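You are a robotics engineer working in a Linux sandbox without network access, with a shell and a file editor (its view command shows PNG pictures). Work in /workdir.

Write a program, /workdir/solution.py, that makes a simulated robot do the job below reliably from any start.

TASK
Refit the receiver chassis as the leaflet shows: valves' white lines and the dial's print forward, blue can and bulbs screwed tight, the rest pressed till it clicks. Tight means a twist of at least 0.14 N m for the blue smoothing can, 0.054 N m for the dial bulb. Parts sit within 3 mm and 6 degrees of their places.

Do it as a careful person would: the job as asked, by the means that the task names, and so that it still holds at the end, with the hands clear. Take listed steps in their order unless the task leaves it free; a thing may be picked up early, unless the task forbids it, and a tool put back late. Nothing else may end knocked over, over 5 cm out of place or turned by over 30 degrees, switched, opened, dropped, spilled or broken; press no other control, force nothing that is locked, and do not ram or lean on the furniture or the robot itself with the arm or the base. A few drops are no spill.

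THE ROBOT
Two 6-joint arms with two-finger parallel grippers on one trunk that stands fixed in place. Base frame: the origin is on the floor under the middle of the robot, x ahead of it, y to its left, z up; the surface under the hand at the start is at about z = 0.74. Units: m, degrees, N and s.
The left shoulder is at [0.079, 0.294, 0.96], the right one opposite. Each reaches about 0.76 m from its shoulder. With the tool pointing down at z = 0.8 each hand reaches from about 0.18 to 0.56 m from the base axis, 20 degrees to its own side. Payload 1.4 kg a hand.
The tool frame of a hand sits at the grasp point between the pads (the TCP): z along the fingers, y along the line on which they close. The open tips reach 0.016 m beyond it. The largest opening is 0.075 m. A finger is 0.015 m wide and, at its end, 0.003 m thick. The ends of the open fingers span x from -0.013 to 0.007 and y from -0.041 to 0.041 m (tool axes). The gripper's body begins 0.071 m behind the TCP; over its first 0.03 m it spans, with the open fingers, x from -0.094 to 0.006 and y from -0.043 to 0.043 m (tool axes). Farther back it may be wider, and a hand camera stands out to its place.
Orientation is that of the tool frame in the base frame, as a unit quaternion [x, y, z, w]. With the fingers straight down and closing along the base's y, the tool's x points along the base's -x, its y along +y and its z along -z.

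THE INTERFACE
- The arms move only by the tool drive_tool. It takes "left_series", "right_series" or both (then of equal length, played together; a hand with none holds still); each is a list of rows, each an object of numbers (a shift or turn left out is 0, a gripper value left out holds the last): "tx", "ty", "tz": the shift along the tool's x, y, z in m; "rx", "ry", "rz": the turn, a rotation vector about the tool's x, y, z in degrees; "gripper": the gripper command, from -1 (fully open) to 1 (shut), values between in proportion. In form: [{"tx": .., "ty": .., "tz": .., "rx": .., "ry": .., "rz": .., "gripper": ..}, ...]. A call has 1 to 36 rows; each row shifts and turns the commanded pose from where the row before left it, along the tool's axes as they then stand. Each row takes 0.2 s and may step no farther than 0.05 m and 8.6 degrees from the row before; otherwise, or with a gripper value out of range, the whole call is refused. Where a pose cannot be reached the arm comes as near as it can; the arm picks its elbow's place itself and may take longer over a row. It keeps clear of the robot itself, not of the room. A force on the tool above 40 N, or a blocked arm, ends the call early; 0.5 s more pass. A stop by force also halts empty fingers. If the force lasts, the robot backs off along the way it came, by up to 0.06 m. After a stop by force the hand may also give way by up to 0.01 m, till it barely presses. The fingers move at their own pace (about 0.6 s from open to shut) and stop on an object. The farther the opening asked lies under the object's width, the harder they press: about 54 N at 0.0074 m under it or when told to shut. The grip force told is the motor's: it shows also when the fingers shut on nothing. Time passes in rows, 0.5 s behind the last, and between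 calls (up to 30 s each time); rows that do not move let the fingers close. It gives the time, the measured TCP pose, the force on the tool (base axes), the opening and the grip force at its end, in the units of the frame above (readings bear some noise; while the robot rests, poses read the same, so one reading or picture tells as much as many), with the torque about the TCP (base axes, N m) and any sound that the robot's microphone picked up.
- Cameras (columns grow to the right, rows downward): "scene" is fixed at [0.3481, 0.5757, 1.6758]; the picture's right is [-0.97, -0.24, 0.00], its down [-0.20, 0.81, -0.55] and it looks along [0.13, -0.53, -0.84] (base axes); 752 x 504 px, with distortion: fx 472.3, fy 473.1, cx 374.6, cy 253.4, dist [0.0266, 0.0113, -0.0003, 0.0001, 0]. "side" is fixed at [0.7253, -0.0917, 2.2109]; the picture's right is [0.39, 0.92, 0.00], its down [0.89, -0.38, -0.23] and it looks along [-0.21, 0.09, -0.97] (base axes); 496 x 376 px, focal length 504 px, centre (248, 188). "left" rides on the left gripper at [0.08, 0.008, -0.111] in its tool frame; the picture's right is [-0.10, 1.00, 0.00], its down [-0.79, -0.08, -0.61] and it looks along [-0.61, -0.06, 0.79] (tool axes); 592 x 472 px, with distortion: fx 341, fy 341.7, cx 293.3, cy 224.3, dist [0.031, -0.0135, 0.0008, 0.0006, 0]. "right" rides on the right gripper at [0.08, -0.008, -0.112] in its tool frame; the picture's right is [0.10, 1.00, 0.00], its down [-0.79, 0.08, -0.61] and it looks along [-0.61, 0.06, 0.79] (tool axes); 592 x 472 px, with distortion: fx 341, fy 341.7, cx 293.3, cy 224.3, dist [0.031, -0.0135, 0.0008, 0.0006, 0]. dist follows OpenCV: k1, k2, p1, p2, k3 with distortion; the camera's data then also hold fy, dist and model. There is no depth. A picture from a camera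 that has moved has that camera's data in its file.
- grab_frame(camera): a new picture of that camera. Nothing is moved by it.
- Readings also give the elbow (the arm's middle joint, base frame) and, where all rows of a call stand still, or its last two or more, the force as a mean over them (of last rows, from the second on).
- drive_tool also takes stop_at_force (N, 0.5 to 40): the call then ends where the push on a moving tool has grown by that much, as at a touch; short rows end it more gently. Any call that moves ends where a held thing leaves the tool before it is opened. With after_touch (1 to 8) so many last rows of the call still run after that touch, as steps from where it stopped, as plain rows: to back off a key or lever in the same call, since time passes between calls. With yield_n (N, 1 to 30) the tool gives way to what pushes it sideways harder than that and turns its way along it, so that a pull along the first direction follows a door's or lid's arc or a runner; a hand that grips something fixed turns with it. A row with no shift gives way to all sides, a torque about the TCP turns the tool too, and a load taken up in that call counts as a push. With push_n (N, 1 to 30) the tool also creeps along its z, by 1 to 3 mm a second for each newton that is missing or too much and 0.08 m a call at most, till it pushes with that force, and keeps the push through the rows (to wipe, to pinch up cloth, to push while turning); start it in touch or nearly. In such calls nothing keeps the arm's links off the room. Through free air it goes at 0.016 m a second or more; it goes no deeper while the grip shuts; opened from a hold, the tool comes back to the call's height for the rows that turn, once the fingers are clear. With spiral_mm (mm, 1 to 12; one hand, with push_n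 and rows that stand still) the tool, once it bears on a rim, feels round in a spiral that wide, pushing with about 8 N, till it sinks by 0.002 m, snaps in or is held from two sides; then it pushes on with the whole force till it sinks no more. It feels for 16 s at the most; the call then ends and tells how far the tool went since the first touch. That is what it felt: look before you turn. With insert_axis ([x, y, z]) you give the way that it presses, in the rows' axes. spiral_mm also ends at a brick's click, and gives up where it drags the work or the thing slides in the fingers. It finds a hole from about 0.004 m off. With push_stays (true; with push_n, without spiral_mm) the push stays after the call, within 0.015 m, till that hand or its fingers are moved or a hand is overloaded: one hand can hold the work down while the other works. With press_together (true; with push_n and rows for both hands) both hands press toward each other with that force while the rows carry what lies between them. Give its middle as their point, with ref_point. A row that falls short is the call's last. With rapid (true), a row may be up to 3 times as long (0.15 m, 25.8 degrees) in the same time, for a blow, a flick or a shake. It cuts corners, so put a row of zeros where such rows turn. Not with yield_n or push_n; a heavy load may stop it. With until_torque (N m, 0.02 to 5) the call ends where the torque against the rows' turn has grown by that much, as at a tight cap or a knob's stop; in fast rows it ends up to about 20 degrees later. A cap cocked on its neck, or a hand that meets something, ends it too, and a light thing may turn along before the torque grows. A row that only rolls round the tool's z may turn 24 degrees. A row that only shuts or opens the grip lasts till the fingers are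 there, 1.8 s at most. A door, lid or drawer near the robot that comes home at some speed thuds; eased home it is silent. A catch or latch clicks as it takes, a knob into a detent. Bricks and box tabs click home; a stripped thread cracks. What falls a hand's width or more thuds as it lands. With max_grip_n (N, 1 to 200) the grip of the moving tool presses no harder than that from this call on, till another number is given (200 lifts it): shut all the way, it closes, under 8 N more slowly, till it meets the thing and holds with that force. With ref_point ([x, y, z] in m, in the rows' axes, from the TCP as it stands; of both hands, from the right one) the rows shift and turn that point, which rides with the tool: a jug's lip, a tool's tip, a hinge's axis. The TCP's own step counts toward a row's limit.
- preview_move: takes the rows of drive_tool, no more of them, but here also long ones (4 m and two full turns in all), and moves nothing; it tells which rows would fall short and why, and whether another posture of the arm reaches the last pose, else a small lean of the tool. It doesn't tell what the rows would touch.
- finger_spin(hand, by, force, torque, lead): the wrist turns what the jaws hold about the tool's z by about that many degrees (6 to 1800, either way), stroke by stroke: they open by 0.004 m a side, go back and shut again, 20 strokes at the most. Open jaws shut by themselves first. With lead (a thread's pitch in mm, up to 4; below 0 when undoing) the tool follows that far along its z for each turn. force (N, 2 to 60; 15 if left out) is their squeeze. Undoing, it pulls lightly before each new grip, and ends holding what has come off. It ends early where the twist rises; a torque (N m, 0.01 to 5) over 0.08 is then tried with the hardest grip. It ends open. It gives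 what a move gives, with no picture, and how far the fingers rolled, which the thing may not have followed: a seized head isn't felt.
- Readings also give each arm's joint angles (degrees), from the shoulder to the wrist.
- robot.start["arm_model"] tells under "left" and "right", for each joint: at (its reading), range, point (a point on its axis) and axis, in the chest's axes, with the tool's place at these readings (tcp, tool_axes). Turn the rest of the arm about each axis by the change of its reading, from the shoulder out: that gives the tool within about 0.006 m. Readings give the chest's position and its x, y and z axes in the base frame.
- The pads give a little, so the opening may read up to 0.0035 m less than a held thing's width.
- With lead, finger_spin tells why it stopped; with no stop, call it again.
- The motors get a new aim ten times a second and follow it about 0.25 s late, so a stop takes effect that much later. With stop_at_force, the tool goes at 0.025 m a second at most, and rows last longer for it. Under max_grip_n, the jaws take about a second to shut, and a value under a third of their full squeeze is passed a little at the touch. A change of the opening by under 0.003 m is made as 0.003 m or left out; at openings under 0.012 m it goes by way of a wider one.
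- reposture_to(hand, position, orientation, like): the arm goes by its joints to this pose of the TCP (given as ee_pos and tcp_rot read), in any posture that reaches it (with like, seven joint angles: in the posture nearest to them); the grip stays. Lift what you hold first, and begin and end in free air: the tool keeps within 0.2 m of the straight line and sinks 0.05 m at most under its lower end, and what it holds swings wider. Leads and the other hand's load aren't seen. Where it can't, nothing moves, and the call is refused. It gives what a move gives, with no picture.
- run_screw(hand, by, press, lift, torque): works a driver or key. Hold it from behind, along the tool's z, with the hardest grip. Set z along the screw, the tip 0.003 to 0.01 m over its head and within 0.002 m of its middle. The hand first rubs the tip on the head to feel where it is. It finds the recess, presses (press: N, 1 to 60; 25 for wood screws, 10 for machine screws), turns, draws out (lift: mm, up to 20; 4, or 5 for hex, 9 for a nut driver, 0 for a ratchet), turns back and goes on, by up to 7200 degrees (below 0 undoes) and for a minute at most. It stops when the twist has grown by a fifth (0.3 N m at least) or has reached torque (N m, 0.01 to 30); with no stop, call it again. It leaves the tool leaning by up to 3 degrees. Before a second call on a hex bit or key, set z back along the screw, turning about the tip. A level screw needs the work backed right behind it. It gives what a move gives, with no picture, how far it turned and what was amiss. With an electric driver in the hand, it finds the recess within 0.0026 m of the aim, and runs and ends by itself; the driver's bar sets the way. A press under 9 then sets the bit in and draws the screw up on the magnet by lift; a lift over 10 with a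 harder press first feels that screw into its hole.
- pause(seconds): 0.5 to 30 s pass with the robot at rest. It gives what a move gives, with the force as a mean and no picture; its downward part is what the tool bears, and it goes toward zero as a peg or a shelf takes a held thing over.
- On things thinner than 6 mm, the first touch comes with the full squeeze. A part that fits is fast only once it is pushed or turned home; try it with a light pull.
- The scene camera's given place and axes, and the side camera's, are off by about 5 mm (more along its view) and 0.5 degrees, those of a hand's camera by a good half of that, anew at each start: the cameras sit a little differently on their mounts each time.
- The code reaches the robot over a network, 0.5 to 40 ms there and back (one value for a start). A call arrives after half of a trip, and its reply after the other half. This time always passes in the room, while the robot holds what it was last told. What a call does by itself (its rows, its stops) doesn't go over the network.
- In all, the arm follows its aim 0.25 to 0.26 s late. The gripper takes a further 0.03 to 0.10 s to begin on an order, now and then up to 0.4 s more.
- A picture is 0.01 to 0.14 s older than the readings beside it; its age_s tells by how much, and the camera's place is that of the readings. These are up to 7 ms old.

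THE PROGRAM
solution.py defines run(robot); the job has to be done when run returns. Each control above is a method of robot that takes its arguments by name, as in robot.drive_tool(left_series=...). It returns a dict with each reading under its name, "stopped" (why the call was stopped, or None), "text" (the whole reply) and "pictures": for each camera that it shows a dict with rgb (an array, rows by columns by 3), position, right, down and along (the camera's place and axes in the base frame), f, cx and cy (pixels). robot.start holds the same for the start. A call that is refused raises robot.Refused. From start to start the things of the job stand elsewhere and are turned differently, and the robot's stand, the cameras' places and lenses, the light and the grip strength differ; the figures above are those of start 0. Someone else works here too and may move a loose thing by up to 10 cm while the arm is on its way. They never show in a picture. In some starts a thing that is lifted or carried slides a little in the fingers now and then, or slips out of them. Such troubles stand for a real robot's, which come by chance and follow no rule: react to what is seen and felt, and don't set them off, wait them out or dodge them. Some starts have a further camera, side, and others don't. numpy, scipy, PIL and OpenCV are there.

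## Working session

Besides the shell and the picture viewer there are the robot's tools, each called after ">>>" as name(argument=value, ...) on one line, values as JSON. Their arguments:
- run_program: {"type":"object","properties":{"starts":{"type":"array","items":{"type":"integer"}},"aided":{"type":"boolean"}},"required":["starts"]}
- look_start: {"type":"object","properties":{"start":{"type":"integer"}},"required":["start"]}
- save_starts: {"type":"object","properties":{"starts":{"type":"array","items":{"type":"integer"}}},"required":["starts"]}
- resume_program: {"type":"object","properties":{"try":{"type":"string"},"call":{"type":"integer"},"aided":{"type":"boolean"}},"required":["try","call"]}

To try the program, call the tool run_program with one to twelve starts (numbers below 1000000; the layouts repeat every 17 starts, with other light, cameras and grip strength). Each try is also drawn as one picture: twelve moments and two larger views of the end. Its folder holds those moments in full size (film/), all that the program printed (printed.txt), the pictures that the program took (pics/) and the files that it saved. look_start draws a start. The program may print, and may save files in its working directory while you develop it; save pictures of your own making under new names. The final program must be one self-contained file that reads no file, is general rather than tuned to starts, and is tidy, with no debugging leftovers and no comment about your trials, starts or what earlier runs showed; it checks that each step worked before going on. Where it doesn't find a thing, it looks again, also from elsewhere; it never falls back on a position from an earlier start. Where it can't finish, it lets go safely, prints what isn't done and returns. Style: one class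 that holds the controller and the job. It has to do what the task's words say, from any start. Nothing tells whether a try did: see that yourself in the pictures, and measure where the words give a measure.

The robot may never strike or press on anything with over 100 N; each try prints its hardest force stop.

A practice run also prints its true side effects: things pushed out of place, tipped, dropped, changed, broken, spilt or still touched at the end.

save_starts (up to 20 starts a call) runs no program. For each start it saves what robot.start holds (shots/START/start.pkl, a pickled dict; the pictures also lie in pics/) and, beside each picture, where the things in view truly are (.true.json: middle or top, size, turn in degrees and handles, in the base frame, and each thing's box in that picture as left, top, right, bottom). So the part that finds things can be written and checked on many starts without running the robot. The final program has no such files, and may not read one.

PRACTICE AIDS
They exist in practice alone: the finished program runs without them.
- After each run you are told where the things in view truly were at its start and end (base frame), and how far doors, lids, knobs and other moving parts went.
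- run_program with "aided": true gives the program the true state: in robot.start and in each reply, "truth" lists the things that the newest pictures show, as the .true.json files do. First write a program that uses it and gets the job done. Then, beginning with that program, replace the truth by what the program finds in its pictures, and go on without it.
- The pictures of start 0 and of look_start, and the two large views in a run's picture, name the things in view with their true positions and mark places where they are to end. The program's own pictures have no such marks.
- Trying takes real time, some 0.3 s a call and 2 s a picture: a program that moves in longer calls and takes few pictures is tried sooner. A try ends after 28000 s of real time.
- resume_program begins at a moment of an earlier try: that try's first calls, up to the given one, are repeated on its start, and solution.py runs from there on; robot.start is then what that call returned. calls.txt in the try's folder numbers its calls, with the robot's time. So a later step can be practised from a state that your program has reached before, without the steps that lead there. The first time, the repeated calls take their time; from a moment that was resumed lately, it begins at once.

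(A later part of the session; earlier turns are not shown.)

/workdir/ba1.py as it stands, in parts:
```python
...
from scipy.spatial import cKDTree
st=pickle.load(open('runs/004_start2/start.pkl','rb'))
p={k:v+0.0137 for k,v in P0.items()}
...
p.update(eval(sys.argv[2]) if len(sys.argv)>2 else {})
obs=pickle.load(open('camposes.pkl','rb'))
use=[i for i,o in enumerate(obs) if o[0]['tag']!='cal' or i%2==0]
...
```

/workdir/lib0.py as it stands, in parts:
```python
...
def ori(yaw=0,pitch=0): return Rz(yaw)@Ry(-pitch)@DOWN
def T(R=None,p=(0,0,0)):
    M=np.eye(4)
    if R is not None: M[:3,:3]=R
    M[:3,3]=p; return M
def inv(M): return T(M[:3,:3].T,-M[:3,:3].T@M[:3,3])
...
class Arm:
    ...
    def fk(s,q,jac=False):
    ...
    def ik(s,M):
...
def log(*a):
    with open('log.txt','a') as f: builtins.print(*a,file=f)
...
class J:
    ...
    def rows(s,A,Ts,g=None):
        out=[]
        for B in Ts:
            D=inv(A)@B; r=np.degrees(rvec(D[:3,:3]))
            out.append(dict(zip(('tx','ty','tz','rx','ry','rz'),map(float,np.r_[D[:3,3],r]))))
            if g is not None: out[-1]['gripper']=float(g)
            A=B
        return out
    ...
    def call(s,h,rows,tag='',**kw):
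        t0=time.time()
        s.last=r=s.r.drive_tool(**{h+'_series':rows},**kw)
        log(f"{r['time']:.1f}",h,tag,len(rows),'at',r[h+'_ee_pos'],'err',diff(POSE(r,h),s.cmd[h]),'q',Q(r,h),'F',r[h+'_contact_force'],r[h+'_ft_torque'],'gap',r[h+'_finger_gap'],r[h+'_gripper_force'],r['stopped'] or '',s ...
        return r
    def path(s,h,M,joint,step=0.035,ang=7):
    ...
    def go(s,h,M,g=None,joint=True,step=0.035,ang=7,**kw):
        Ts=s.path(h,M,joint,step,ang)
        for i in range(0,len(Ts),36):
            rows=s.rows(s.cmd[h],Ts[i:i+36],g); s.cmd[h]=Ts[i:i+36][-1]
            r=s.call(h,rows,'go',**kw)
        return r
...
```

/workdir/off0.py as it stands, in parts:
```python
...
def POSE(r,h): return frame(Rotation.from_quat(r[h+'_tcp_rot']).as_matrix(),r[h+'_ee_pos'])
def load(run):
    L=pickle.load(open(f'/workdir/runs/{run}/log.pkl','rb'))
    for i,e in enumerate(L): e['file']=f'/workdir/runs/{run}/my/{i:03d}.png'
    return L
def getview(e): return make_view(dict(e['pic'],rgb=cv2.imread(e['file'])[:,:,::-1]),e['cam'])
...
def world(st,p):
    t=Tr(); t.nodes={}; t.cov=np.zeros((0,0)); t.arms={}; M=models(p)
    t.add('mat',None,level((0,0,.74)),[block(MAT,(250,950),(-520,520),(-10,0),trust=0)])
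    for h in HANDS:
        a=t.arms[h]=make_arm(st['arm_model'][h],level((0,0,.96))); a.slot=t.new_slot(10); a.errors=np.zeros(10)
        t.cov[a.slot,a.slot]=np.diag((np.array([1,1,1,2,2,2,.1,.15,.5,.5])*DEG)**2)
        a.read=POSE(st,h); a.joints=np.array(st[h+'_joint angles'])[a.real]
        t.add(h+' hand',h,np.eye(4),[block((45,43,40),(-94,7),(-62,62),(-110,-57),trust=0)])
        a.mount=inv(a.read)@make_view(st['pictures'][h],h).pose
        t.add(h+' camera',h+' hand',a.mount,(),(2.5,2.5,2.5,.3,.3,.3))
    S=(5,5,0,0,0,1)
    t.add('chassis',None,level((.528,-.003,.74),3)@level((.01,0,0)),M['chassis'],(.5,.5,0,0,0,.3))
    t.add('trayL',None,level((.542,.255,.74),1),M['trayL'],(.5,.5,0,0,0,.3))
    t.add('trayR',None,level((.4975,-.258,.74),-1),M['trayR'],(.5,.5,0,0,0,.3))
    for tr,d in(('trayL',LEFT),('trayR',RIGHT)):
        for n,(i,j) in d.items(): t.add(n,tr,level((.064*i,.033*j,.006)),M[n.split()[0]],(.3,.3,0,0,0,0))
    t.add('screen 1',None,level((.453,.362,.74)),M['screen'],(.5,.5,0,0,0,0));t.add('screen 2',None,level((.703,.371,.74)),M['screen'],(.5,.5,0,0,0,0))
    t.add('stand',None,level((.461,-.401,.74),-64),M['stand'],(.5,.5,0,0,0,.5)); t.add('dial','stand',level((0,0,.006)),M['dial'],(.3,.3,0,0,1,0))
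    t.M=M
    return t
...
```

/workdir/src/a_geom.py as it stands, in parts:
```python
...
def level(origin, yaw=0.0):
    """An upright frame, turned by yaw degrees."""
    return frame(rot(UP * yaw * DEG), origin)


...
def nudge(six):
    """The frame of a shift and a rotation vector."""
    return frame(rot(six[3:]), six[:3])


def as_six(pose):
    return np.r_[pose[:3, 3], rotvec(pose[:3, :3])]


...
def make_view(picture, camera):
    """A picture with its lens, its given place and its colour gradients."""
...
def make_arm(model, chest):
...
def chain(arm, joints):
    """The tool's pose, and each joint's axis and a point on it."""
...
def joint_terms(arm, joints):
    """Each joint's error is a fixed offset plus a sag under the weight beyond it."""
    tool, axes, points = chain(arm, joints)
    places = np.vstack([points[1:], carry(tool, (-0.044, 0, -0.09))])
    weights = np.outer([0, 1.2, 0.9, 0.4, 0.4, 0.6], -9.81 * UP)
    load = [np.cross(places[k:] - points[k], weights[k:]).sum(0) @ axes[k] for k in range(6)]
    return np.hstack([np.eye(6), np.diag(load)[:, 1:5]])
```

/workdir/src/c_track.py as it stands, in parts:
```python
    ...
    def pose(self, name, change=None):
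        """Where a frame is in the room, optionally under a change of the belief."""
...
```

View /workdir/v/a.png

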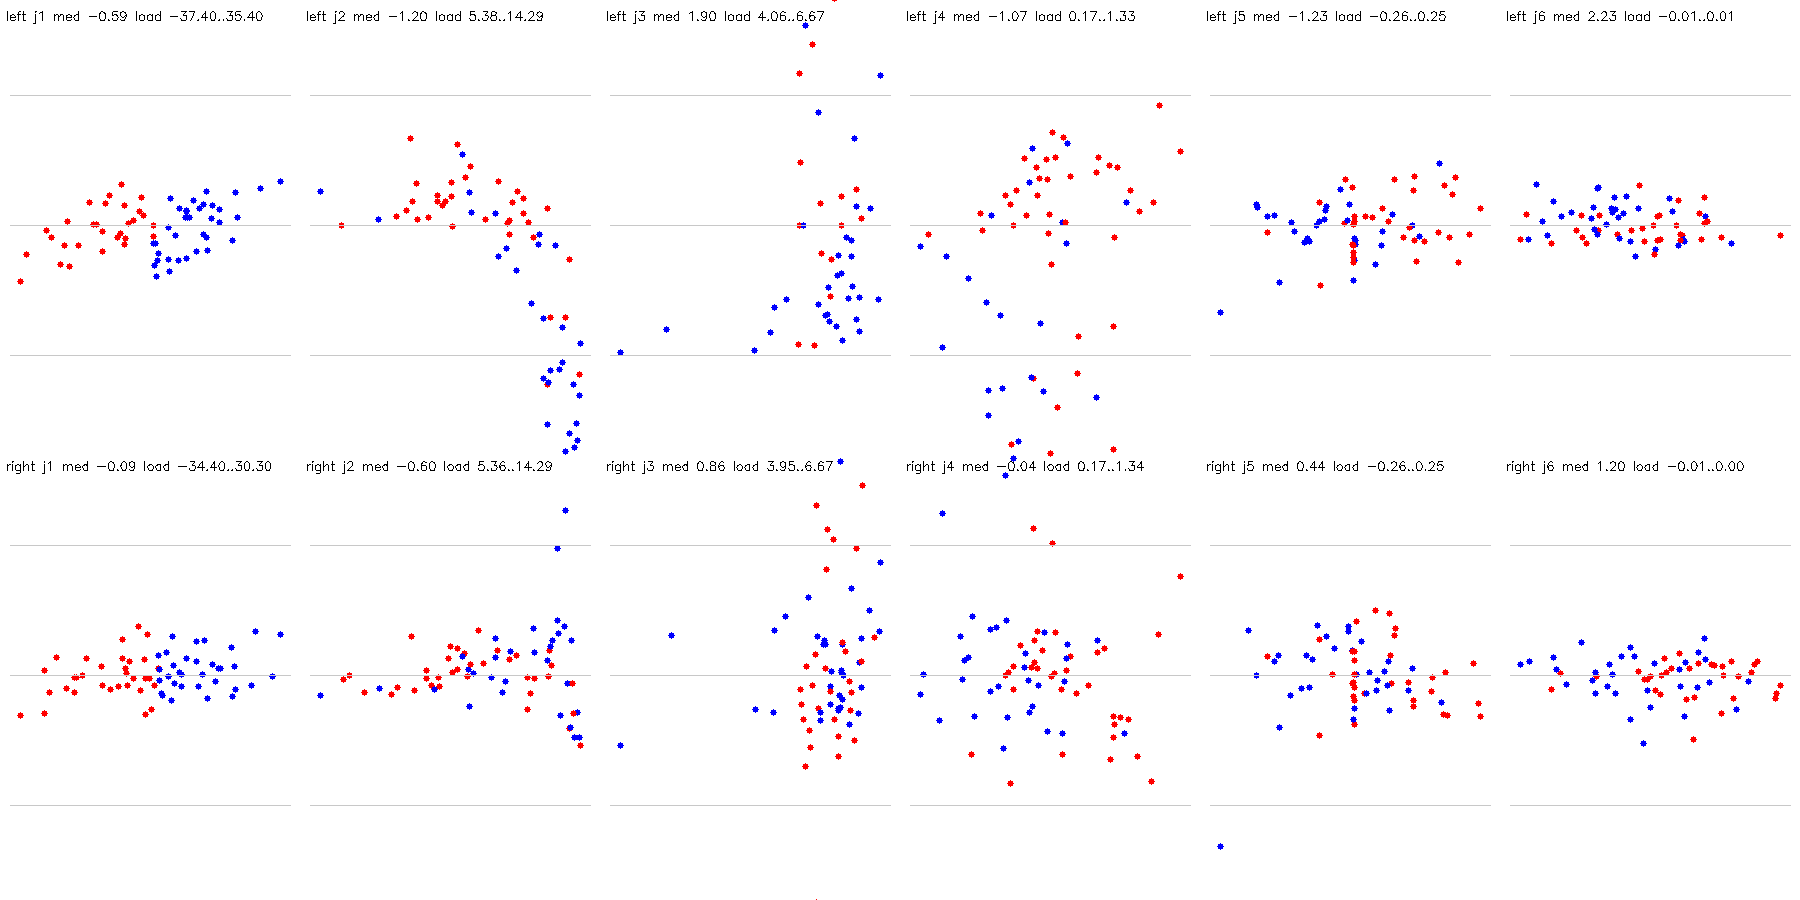

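```bash
cd /workdir; cat > t3.py <<'E'
from off0 import *
from scipy.optimize import least_squares
st=pickle.load(open('runs/004_start2/start.pkl','rb'))
obs=pickle.load(open('camposes.pkl','rb'))
for hi,h in enumerate(HANDS):
    a=make_arm(st['arm_model'][h],level((0,0,.96))); given=inv(POSE(st,h))@make_view(st['pictures'][h],h).pose
    O=[o for o in obs if o[0]['cam']==h and o[0]['tag']=='cal']; mount=O[-1][2]
    R=[];pq=None
    for e,C,_ in O:
        q=np.array(e['read'][h+'_joint angles'])[a.real]; read=getview(e).pose@inv(given)
        R.append((q,inv(chain(a,q)[0])@read,C@inv(mount),joint_terms(a,q),np.sign(q-pq) if pq is not None else 0*q)); pq=q
    B=level(a.points[0]); U=np.repeat([MM,DEG],3)
    for on in ['o','os','ob','osb','osbt','osbg','osbp','osbtgp']:
        def f(x):
            x=x*m; r=[]
            for q,d,tool,jt,sg in R:
                M=B@nudge(x[10:16]*U)@inv(B)@chain(a,q+jt@x[:10]+x[22:28]*(q-a.at)/100+x[28:34]*sg)[0]@d@nudge(x[16:22]*U)
                r.append(as_six(inv(M)@tool)/U*[1,1,1,4,4,4])
            return np.r_[np.ravel(r),x*.2]
        m=np.r_[[1]*6,['s' in on]*4,['b' in on]*6,['t' in on]*6,['g' in on]*6,['p' in on]*6]
        s=least_squares(f,np.zeros(34),max_nfev=6)
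        print(h,on,s.fun[:-34].reshape(-1,6).std(0)/[1,1,1,4,4,4], s.x[m>0].round(2) if on in('osb','osbtgp') else '')
E
python t3.py
```

```text
left o [1.254 0.984 1.028 0.183 0.185 0.115] 
left os [0.935 0.931 0.831 0.129 0.167 0.116] 
left ob [0.417 0.876 0.501 0.141 0.139 0.092] 
left osb [0.393 0.749 0.428 0.082 0.081 0.094] [-0.3   0.05 -0.56 -0.45 -1.67  2.05  0.04  0.12  0.24  1.51 -2.06  2.04 -0.86  0.06 -0.87  0.3 ]
left osbt [0.352 0.735 0.368 0.078 0.067 0.093] 
left osbg [0.39  0.745 0.418 0.082 0.081 0.095] 
left osbp [0.382 0.664 0.406 0.068 0.082 0.081] 
left osbtgp [0.318 0.622 0.327 0.058 0.067 0.075] [-0.4   0.05 -0.11 -0.62 -1.55  1.12  0.03  0.05  0.37  0.96 -1.92  1.48  0.12  0.09 -0.87  0.41  1.22 -0.43  0.71  0.12  0.1  -0.95  0.38  0.29  0.06  0.1   0.47  0.05 -0.07 -0.02 -0.   -0.01 -0.07
 -0.04]
right o [1.033 0.916 0.703 0.181 0.213 0.125] 
right os [0.876 0.884 0.538 0.192 0.184 0.125] 
right ob [0.712 0.989 0.588 0.094 0.139 0.094] 
right osb [0.492 0.795 0.498 0.11  0.1   0.09 ] [ 0.03  0.25 -0.76  0.03  0.18  1.49  0.04  0.22  0.26  1.68  1.82 -1.54 -1.45  0.18 -1.39  0.03]
right osbt [0.38  0.652 0.421 0.072 0.085 0.091] 
right osbg [0.482 0.794 0.503 0.11  0.094 0.09 ] 
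right osbp [0.455 0.795 0.459 0.11  0.099 0.086] 
right osbtgp [0.33  0.639 0.354 0.069 0.076 0.085] [ 0.08  0.28  0.51 -0.43  0.13  0.97  0.03  0.05  0.48 -0.    2.99 -1.3   0.18  0.07 -1.1   0.08  1.92  0.04 -1.29  0.15 -0.    0.56  0.09  0.07 -0.12  0.33 -0.58 -0.07 -0.03 -0.04 -0.   -0.01 -0.01
 -0.02]
```

```bash
cd /workdir; cat > solution.py <<'E'
import sys; sys.path.insert(0,'/workdir')
from lib0 import *
def run(robot):
    j=J(robot); rs=np.random.RandomState(1); h='left'; a=j.arm[h]
    M=T(ori(-20,40),(.58,.1,.90))
    j.go(h,M)
    for k in range(3): j.call(h,[dict(tx=0.)]*3,'still')
    for ax in range(3):
        log('axis',ax)
        for s in (1,2,3,4,6,5,4,3,2,1,0):
            N=M.copy(); N[ax,3]+=s*.001; j.go(h,N,joint=False)
    log('dither')
    for k in range(8):
        N=T(ori(-20+rs.uniform(-20,20),rs.uniform(30,50)),np.array([.56,.1,.92])+rs.uniform(-.03,.03,3)); j.go(h,N)
        q=a.ik(N); amp=np.array([.6,.9,-.9,1.2,1.2,1.2])
        if k%2: seq=[1,-.8,.6,-.45,.3,-.15]
        else: seq=[1,1,-.8,-.8,.6,.6,-.45,-.45,.3,.3,-.15,-.15]
        Ts=[a.fk(q+amp*s)@inv(a.fk(q))@N for s in seq]+[N]
        j.call(h,j.rows(N,Ts),'dith')
    log('down')
    for k in range(4):
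        N=T(ori(-20+rs.uniform(-20,20),rs.uniform(30,50)),np.array([.56,.1,.92])+rs.uniform(-.03,.03,3)); j.go(h,N)
        for i in range(3):
            N=N.copy(); N[2,3]-=.008; j.go(h,N,joint=False,step=.004)
    log(robot.preview_move(left_series=[dict(tx=0.)]))
E
sed -i "s/'err',diff(POSE(r,h),s.cmd\[h\]),'q',Q(r,h),/'err',diff(POSE(r,h),s.cmd[h]),'dq',(Q(r,h)-s.arm[h].ik(s.cmd[h])).round(2),/" lib0.py
```

```text
(no output)
```

>>> run_program(starts=[2])

```text
start 2: the program ran to its end; ended at 77 s after 70 calls; force stops 0; side effects: none; picture: runs/005_start2/film.png
truly, at the start (base frame, m): receiver chassis middle [0.528, -0.003, 0.784], turned -87.0 degrees; black dial glass middle [0.461, -0.401, 0.774], turned -154.0 degrees; red valve middle [0.543, 0.222, 0.787], turned -64.0 degrees; gold valve middle [0.479, 0.221, 0.787], turned -124.0 degrees; grey valve middle [0.541, 0.288, 0.783], turned -79.0 degrees; glass valve middle [0.605, 0.289, 0.792], turned -104.0 degrees; black valve middle [0.607, 0.223, 0.789], turned -49.0 degrees; cream tuning drum middle [0.477, 0.287, 0.758], turned -89.0 degrees; copper coil can middle [0.562, -0.226, 0.779], turned -91.0 degrees; silver valve screen middle [0.453, 0.362, 0.771], turned -93.0 degrees; copper coil can middle [0.561, -0.292, 0.779], turned -91.0 degrees; silver valve screen middle [0.703, 0.371, 0.771], turned -78.0 degrees; blue smoothing can middle [0.497, -0.291, 0.781], turned -91.0 degrees; green voltage plug middle [0.498, -0.225, 0.758], turned -91.0 degrees; dial bulb middle [0.434, -0.223, 0.761], turned -91.0 degrees; dial bulb middle [0.433, -0.289, 0.761], turned -91.0 degrees
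truly, at the end (base frame, m): receiver chassis middle [0.528, -0.003, 0.784], turned -87.0 degrees; black dial glass middle [0.461, -0.401, 0.774], turned -154.0 degrees; red valve middle [0.543, 0.222, 0.787], turned -64.0 degrees; gold valve middle [0.479, 0.221, 0.787], turned -124.0 degrees; grey valve middle [0.541, 0.288, 0.783], turned -79.0 degrees; glass valve middle [0.605, 0.289, 0.792], turned -104.0 degrees; black valve middle [0.607, 0.223, 0.789], turned -49.0 degrees; cream tuning drum middle [0.477, 0.287, 0.758], turned -89.0 degrees; copper coil can middle [0.562, -0.226, 0.779], turned -91.0 degrees; silver valve screen middle [0.453, 0.362, 0.771], turned -93.0 degrees; copper coil can middle [0.561, -0.292, 0.779], turned -91.0 degrees; silver valve screen middle [0.703, 0.371, 0.771], turned -78.0 degrees; blue smoothing can middle [0.497, -0.291, 0.781], turned -91.0 degrees; green voltage plug middle [0.498, -0.225, 0.758], turned -91.0 degrees; dial bulb middle [0.434, -0.223, 0.761], turned -91.0 degrees; dial bulb middle [0.433, -0.289, 0.761], turned -91.0 degrees
```

```bash
cd /workdir; sed 's/gap.*//; s/left //; s/  */ /g; s/\] \[[^]]*\] $/]/' runs/005_start2/log.txt | cut -c1-300
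```

```text
4.4 go 19 at [0.5778, 0.1003, 0.9024] err [-2.2 0.3 2.4 0.11 -0.05 -0.18] dq [ 0.01 -0.65 0.49 0.06 -0.07 -0.12] F [-6.3, 2.7, -0.1]
5.5 still 3 at [0.5782, 0.0998, 0.9027] err [-1.8 -0.2 2.7 0.05 -0.15 -0.07] dq [ 0.11 -0.55 0.39 0.06 0.03 -0.12] F [-2.2, 0.7, -0.3]
6.6 still 3 at [0.5782, 0.0997, 0.9024] err [-1.8 -0.3 2.4 0.05 -0.15 -0.07] dq [ 0.11 -0.55 0.39 0.06 0.03 -0.12] F [-1.5, 1.1, -0.3]
7.8 still 3 at [0.5783, 0.0997, 0.9024] err [-1.7 -0.3 2.4 0.05 -0.15 -0.07] dq [ 0.11 -0.55 0.39 0.06 0.03 -0.12] F [-1.3, 0.8, 0.0]
axis 0
8.5 go 1 at [0.58, 0.0995, 0.9019] err [-1. -0.5 1.9 0.06 -0.31 -0.19] dq [ 0.15 -0.38 0.27 -0.1 0.06 -0.08] F [-1.6, 0.9, 0.0]
9.2 go 1 at [0.5808, 0.099, 0.9017] err [-1.2 -1. 1.7 0.06 -0.31 -0.19] dq [ 0.19 -0.4 0.35 -0.25 0.09 -0.05] F [-1.5, 1.2, 0.2]
10.0 go 1 at [0.5819, 0.0997, 0.9015] err [-1.1 -0.3 1.5 0.03 -0.26 -0.07] dq [ 0.03 -0.53 0.54 -0.31 0.01 -0.02] F [-5.7, 1.8, -1.3]
10.7 go 1 at [0.5828, 0.0989, 0.9015] err [-1.2 -1.1 1.5 0. -0.4 -0.08] dq [ 0.18 -0.46 0.52 -0.37 0.14 0.02] F [-1.3, 1.1, -0.3]
11.4 go 1 at [0.5852, 0.0983, 0.9016] err [-0.8 -1.7 1.6 0.03 -0.26 -0.07] dq [ 0.26 -0.32 0.21 -0.19 0.2 0.08] F [-2.3, 1.0, 0.1]
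12.2 go 1 at [0.5852, 0.0983, 0.9018] err [ 0.2 -1.7 1.8 0. -0.4 -0.08] dq [ 0.22 -0.09 -0.09 -0.03 0.17 0.05] F [-0.5, -0.2, 0.3]
12.9 go 1 at [0.5834, 0.0988, 0.8986] err [-0.6 -1.2 -1.4 0.09 0.1 -0.07] dq [ 0.18 0.14 0.02 -0.07 0.14 0.02] F [0.6, -0.3, 0.0]
13.6 go 1 at [0.5826, 0.0968, 0.8985] err [-0.4 -3.2 -1.5 0.12 0.05 -0.19] dq [ 0.33 0.37 -0.36 0.09 0.11 -0.02] F [-1.0, 1.0, 0.5]
14.3 go 1 at [0.5815, 0.0992, 0.8974] err [-0.5 -0.8 -2.6 0.15 0.2 -0.18] dq [ 0.09 0.4 -0.15 0.15 0.09 -0.05] F [1.1, -0.7, 0.1]
15.1 go 1 at [0.5808, 0.0999, 0.897] err [-0.2 -0.1 -3. 0.24 0.29 -0.04] dq [ 0.05 0.42 -0.23 0.2 0.06 -0.08] F [1.3, -0.4, 0.0]
15.8 go 1 at [0.5802, 0.0998, 0.8966] err [ 0.2 -0.2 -3.4 0.17 0.3 -0.19] dq [ 0.01 0.55 -0.41 0.26 0.03 -0.12] F [1.6, -0.7, 0.0]
axis 1
16.6 go 1 at [0.5792, 0.1013, 0.896] err [-0.8 0.3 -4. 0.26 0.43 -0.03] dq [ 0.02 0.44 0.04 0.12 0. -0.03] F [-3.5, 1.3, -0.9]
17.3 go 1 at [0.5788, 0.1015, 0.8966] err [-1.2 -0.5 -3.4 0.24 0.29 -0.04] dq [ 0.13 0.32 -0.01 0.08 0.07 0.05] F [-3.6, 0.5, -0.7]
18.0 go 1 at [0.5792, 0.1025, 0.8968] err [-0.8 -0.5 -3.2 0.24 0.29 -0.04] dq [ 0.14 0.41 -0.05 0.14 0.15 0.04] F [1.6, -1.5, -0.2]
18.7 go 1 at [0.5785, 0.1035, 0.8969] err [-1.5 -0.5 -3.1 0.35 0.31 0.02] dq [ 0.15 0.2 0.21 -0. 0.22 0.02] F [0.5, -0.4, 0.0]
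19.5 go 1 at [0.5789, 0.1044, 0.8967] err [-1.1 -1.6 -3.3 0.35 0.31 0.02] dq [ 0.27 0.36 -0.08 0.11 0.26 0.09] F [0.3, -1.0, 0.5]
20.2 go 1 at [0.5788, 0.1042, 0.8967] err [-1.2 -0.8 -3.3 0.35 0.31 0.02] dq [0.16 0.28 0.06 0.05 0.19 0.01] F [0.9, -0.4, -0.2]
20.9 go 1 at [0.5788, 0.1039, 0.8967] err [-1.2 -0.1 -3.3 0.24 0.29 -0.04] dq [ 0.15 0.2 0.21 -0. 0.12 -0.08] F [-0.5, 0.7, -0.5]
21.7 go 1 at [0.5785, 0.1031, 0.8969] err [-1.5 0.1 -3.1 0.24 0.29 -0.04] dq [ 0.14 0.11 0.35 -0.06 0.15 -0.06] F [-0.3, 0.7, 0.0]
22.4 go 1 at [0.5788, 0.1016, 0.8989] err [-1.2 -0.4 -1.1 0.23 0.03 -0.15] dq [ 0.13 0.02 0.19 -0.12 0.07 -0.15] F [2.2, -0.7, 0.2]
23.1 go 1 at [0.5789, 0.1018, 0.8987] err [-1.1 0.8 -1.3 0.23 0.03 -0.15] dq [ 0.02 -0.06 0.34 -0.18 0. -0.23] F [-0.6, 0.9, -1.3]
23.9 go 1 at [0.5798, 0.1004, 0.9] err [-0.2 0.4 0. 0.11 -0.05 -0.18] dq [ 0.01 -0.15 0.19 -0.14 -0.07 -0.22] F [-2.8, 1.0, 0.5]
axis 2
24.6 go 1 at [0.5801, 0.1005, 0.9008] err [ 0.1 0.5 -0.2 -0.02 -0.14 -0.22] dq [-0.09 -0.1 0.24 -0.24 -0.07 -0.22] F [-1.3, 1.2, -0.6]
25.3 go 1 at [0.5797, 0.1001, 0.9008] err [-0.3 0.1 -1.2 0.11 -0.05 -0.18] dq [ 0.01 -0.05 0.39 -0.34 -0.07 -0.22] F [-1.0, 0.6, 0.7]
26.0 go 1 at [0.5801, 0.1001, 0.902] err [ 0.1 0.1 -1. -0.02 -0.14 -0.22] dq [ 0.01 -0.01 0.14 -0.24 -0.07 -0.22] F [-1.0, 0.7, -0.7]
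26.8 go 1 at [0.5803, 0.1011, 0.9024] err [ 0.3 1.1 -1.6 -0.04 -0.03 -0.12] dq [-0.19 0.04 0.19 -0.24 -0.17 -0.22] F [0.9, -0.2, 0.8]
27.5 go 1 at [0.5803, 0.0996, 0.9043] err [ 0.3 -0.4 -1.7 0.11 -0.05 -0.18] dq [ 0.01 0.13 0.1 -0.24 -0.07 -0.22] F [-1.1, 1.7, -0.6]
28.2 go 1 at [0.5804, 0.0999, 0.9043] err [ 0.4 -0.1 -0.7 0.11 -0.05 -0.18] dq [ 0.01 0.09 -0.05 -0.04 -0.07 -0.22] F [0.4, 0.9, 0.0]
29.0 go 1 at [0.58, 0.1001, 0.9031] err [ 0. 0.1 -0.9 0.12 0.05 -0.19] dq [ 0.01 0.14 -0.01 0.06 -0.07 -0.22] F [-3.9, 1.4, -0.7]
29.7 go 1 at [0.5799, 0.1001, 0.9033] err [-0.1 0.1 0.3 0.12 0.05 -0.19] dq [ 0.01 -0.01 -0.16 0.26 -0.07 -0.22] F [1.4, -0.8, 0.3]
30.4 go 1 at [0.5797, 0.0998, 0.9028] err [-0.3 -0.2 0.8 0.11 -0.05 -0.18] dq [ 0.01 -0.05 -0.11 0.16 -0.07 -0.22] F [2.2, 0.0, 1.1]
31.2 go 1 at [0.5801, 0.1001, 0.9018] err [ 0.1 0.1 0.8 0.11 -0.05 -0.18] dq [ 0.01 -0.1 -0.06 0.16 -0.07 -0.22] F [1.9, 0.3, 0.0]
31.9 go 1 at [0.5803, 0.0996, 0.902] err [ 0.3 -0.4 2. -0. -0.04 -0.22] dq [ 0.01 -0.15 -0.21 0.26 -0.07 -0.22] F [-0.1, 0.4, -0.1]
dither
32.8 go 2 at [0.5313, 0.0887, 0.8974] err [ 1.29 0.56 -1.41 0.09 0.26 0.04] dq [-0.15 0.42 -0.53 0.31 -0.19 -0.01] F [6.2, -1.8, -0.4]
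36.0 dith 13 at [0.5304, 0.0878, 0.8981] err [ 0.39 -0.34 -0.71 0.04 0.01 0.03] dq [-0.05 0.12 -0.03 -0.19 0.01 -0.01] F [0.3, -1.1, -0.5]
37.1 go 3 at [0.5498, 0.0928, 0.9237] err [-0.93 -1.01 1.37 -0.22 -0.1 -0.03] dq [ 0.07 -0.3 0.24 -0.03 -0.1 0.13] F [-7.2, 3.4, -1.6]
39.0 dith 7 at [0.5511, 0.0943, 0.9218] err [ 0.37 0.49 -0.53 -0. -0.02 0.16] dq [-0.03 0.1 0.04 -0.03 0. 0.03] F [0.9, -0.6, -0.1]
40.2 go 3 at [0.5427, 0.1213, 0.8914] err [ 0.43 -1.39 -0.24 0.03 0.05 -0.38] dq [ 0.1 0.28 -0.39 0.26 -0.19 -0.27] F [3.0, -1.5, 1.8]
43.3 dith 13 at [0.5421, 0.1227, 0.8904] err [-0.17 0.01 -1.24 -0.13 0.19 -0.22] dq [-0.1 0.18 0.11 -0.14 -0.29 -0.07] F [0.5, -0.5, -0.2]
44.2 go 2 at [0.563, 0.0798, 0.9019] err [-0.52 1.38 0.01 -0.16 -0.07 -0.37] dq [-0.25 -0.45 0.82 -0.65 -0.45 -0.42] F [-5.6, 3.3, -1.4]
46.2 dith 7 at [0.5639, 0.0791, 0.9023] err [ 0.38 0.68 0.41 -0.09 -0.08 -0.22] dq [-0.15 -0.05 0.02 -0.05 -0.25 -0.32] F [0.1, 0.1, 0.6]
47.1 go 2 at [0.549, 0.1093, 0.9419] err [ 0.19 -2.24 -0.68 -0.02 0.04 -0.5 ] dq [ 0.16 0.29 -0.24 -0.02 -0.32 -0.22] F [3.8, -2.9, 0.1]
50.2 dith 13 at [0.5491, 0.1121, 0.943] err [0.29 0.56 0.42 0. 0.09 0.02] dq [-0.04 0.09 -0.24 0.18 -0.02 -0.02] F [0.9, -0.3, 0.1]
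51.5 go 3 at [0.5322, 0.0802, 0.9434] err [-0.14 0.01 0.71 -0.01 -0.02 0.04] dq [ 0.01 0. -0.17 0.21 0.01 -0.05] F [-6.0, 4.6, -2.6]
53.5 dith 7 at [0.5338, 0.0807, 0.9422] err [ 1.46 0.51 -0.49 -0.15 -0.12 0.12] dq [-0.19 0.1 -0.07 -0.19 -0.19 0.05] F [5.9, -2.8, 0.6]
55.0 go 5 at [0.5867, 0.1021, 0.9333] err [-0.77 0.11 1.79 0.32 -0.11 0.04] dq [ 0.14 -0.23 -0.05 0.27 0.24 -0.04] F [-4.5, 2.0, -0.9]
58.2 dith 13 at [0.5883, 0.102, 0.9325] err [ 0.83 0.01 0.99 0.1 -0.2 -0.16] dq [-0.06 0.17 -0.45 0.17 0.04 -0.24] F [0.4, 0.0, 0.5]
59.1 go 2 at [0.5795, 0.0708, 0.932] err [-0.58 -0.3 -3.01 0.07 0.68 -0.35] dq [-0.04 0.55 -0.62 0.72 -0.37 -0.13] F [-1.2, 1.2, -1.3]
61.0 dith 7 at [0.5801, 0.0709, 0.9346] err [ 0.02 -0.2 -0.41 0.17 -0.05 -0.08] dq [ 0.06 0.15 -0.12 0.02 0.03 -0.13] F [-0.1, -0.9, 0.6]
down
62.4 go 4 at [0.5488, 0.1193, 0.8923] err [ 1.97 1.94 -3.89 0.16 0.3 -0.23] dq [-0.34 0.61 -0.21 -0.22 -0.4 -0.48] F [4.0, -2.4, 0.0]
63.3 go 2 at [0.549, 0.119, 0.8895] err [ 2.17 1.64 1.31 0.05 -0.07 -0.28] dq [-0.34 0.07 -0.35 -0.04 -0.4 -0.48] F [0.0, -0.3, 0.0]
64.2 go 2 at [0.5488, 0.1176, 0.8827] err [ 1.97 0.24 2.51 -0.06 -0.21 -0.32] dq [-0.14 -0.11 -0.34 0.03 -0.3 -0.38] F [0.2, -0.4, 0.8]
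65.2 go 2 at [0.5481, 0.1178, 0.8751] err [ 1.27 0.44 2.91 -0.06 -0.21 -0.32] dq [-0.14 -0.23 -0.17 0.08 -0.3 -0.38] F [0.0, -0.3, 0.9]
66.5 go 4 at [0.5477, 0.0873, 0.8955] err [ 0.08 0.03 -2.3 0.04 0.31 0.09] dq [ 0.01 0.35 -0.17 0.07 -0.05 0.09] F [2.3, -1.7, 0.6]
67.4 go 2 at [0.548, 0.0868, 0.893] err [ 0.38 -0.47 3.2 -0.18 -0.27 0.05] dq [ 0.01 -0.35 -0.05 0.06 0.05 0.09] F [0.6, -0.3, 0.3]
68.4 go 2 at [0.5479, 0.0869, 0.8857] err [ 0.28 -0.37 3.9 -0.25 -0.37 0.16] dq [ 0.01 -0.4 0.03 0.03 0.05 0.09] F [4.2, -2.1, 0.0]
69.3 go 2 at [0.5484, 0.0864, 0.8775] err [ 0.78 -0.87 3.7 -0.23 -0.27 0.15] dq [ 0.11 -0.29 -0.33 0.28 0.05 0.09] F [0.3, -0.1, 1.1]
70.4 go 3 at [0.5423, 0.0861, 0.914] err [-0.4 0.17 -5.49 0.23 0.61 -0.18] dq [-0.03 0.76 -0.34 0.3 -0.13 -0.18] F [-2.4, 1.0, -1.2]
71.4 go 2 at [0.5433, 0.0857, 0.9108] err [ 0.6 -0.23 -0.69 0.07 0.17 -0.16] dq [-0.03 0.29 -0.49 0.33 -0.13 -0.18] F [1.7, -1.4, 0.6]
72.3 go 2 at [0.5431, 0.0846, 0.9064] err [ 0.4 -1.33 2.91 -0.05 -0.17 -0.15] dq [ 0.07 -0.02 -0.48 0.43 -0.13 -0.08] F [-3.1, 1.8, 0.4]
73.2 go 2 at [0.5432, 0.0857, 0.8982] err [ 0.5 -0.23 2.71 -0.05 -0.17 -0.15] dq [-0.03 -0.18 -0.21 0.32 -0.13 -0.08] F [1.6, 0.5, 1.4]
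74.2 go 2 at [0.5379, 0.1056, 0.9295] err [-0.9 0.24 -2.49 -0.08 0.38 -0.16] dq [-0.11 0.22 0.13 0.04 -0.3 -0.07] F [-5.9, 1.8, -0.8]
75.1 go 2 at [0.54, 0.1047, 0.9284] err [ 1.2 -0.66 4.41 -0.28 -0.2 -0.17] dq [-0.11 -0.06 -0.76 0.6 -0.3 -0.07] F [0.0, -0.2, 0.7]
76.0 go 2 at [0.5392, 0.1051, 0.9194] err [ 0.4 -0.26 3.41 -0.2 0.04 -0.16] dq [-0.11 -0.18 -0.48 0.54 -0.3 -0.07] F [0.1, -0.7, 1.4]
76.9 go 2 at [0.5402, 0.105, 0.9111] err [ 1.4 -0.36 3.11 -0.2 0.04 -0.16] dq [-0.11 0.05 -0.73 0.57 -0.3 -0.07] F [0.4, -0.7, 0.7]
{'stopped': None, 'text': 'every row is in reach', 'every row is in reach': '', 'pictures': {}}
```

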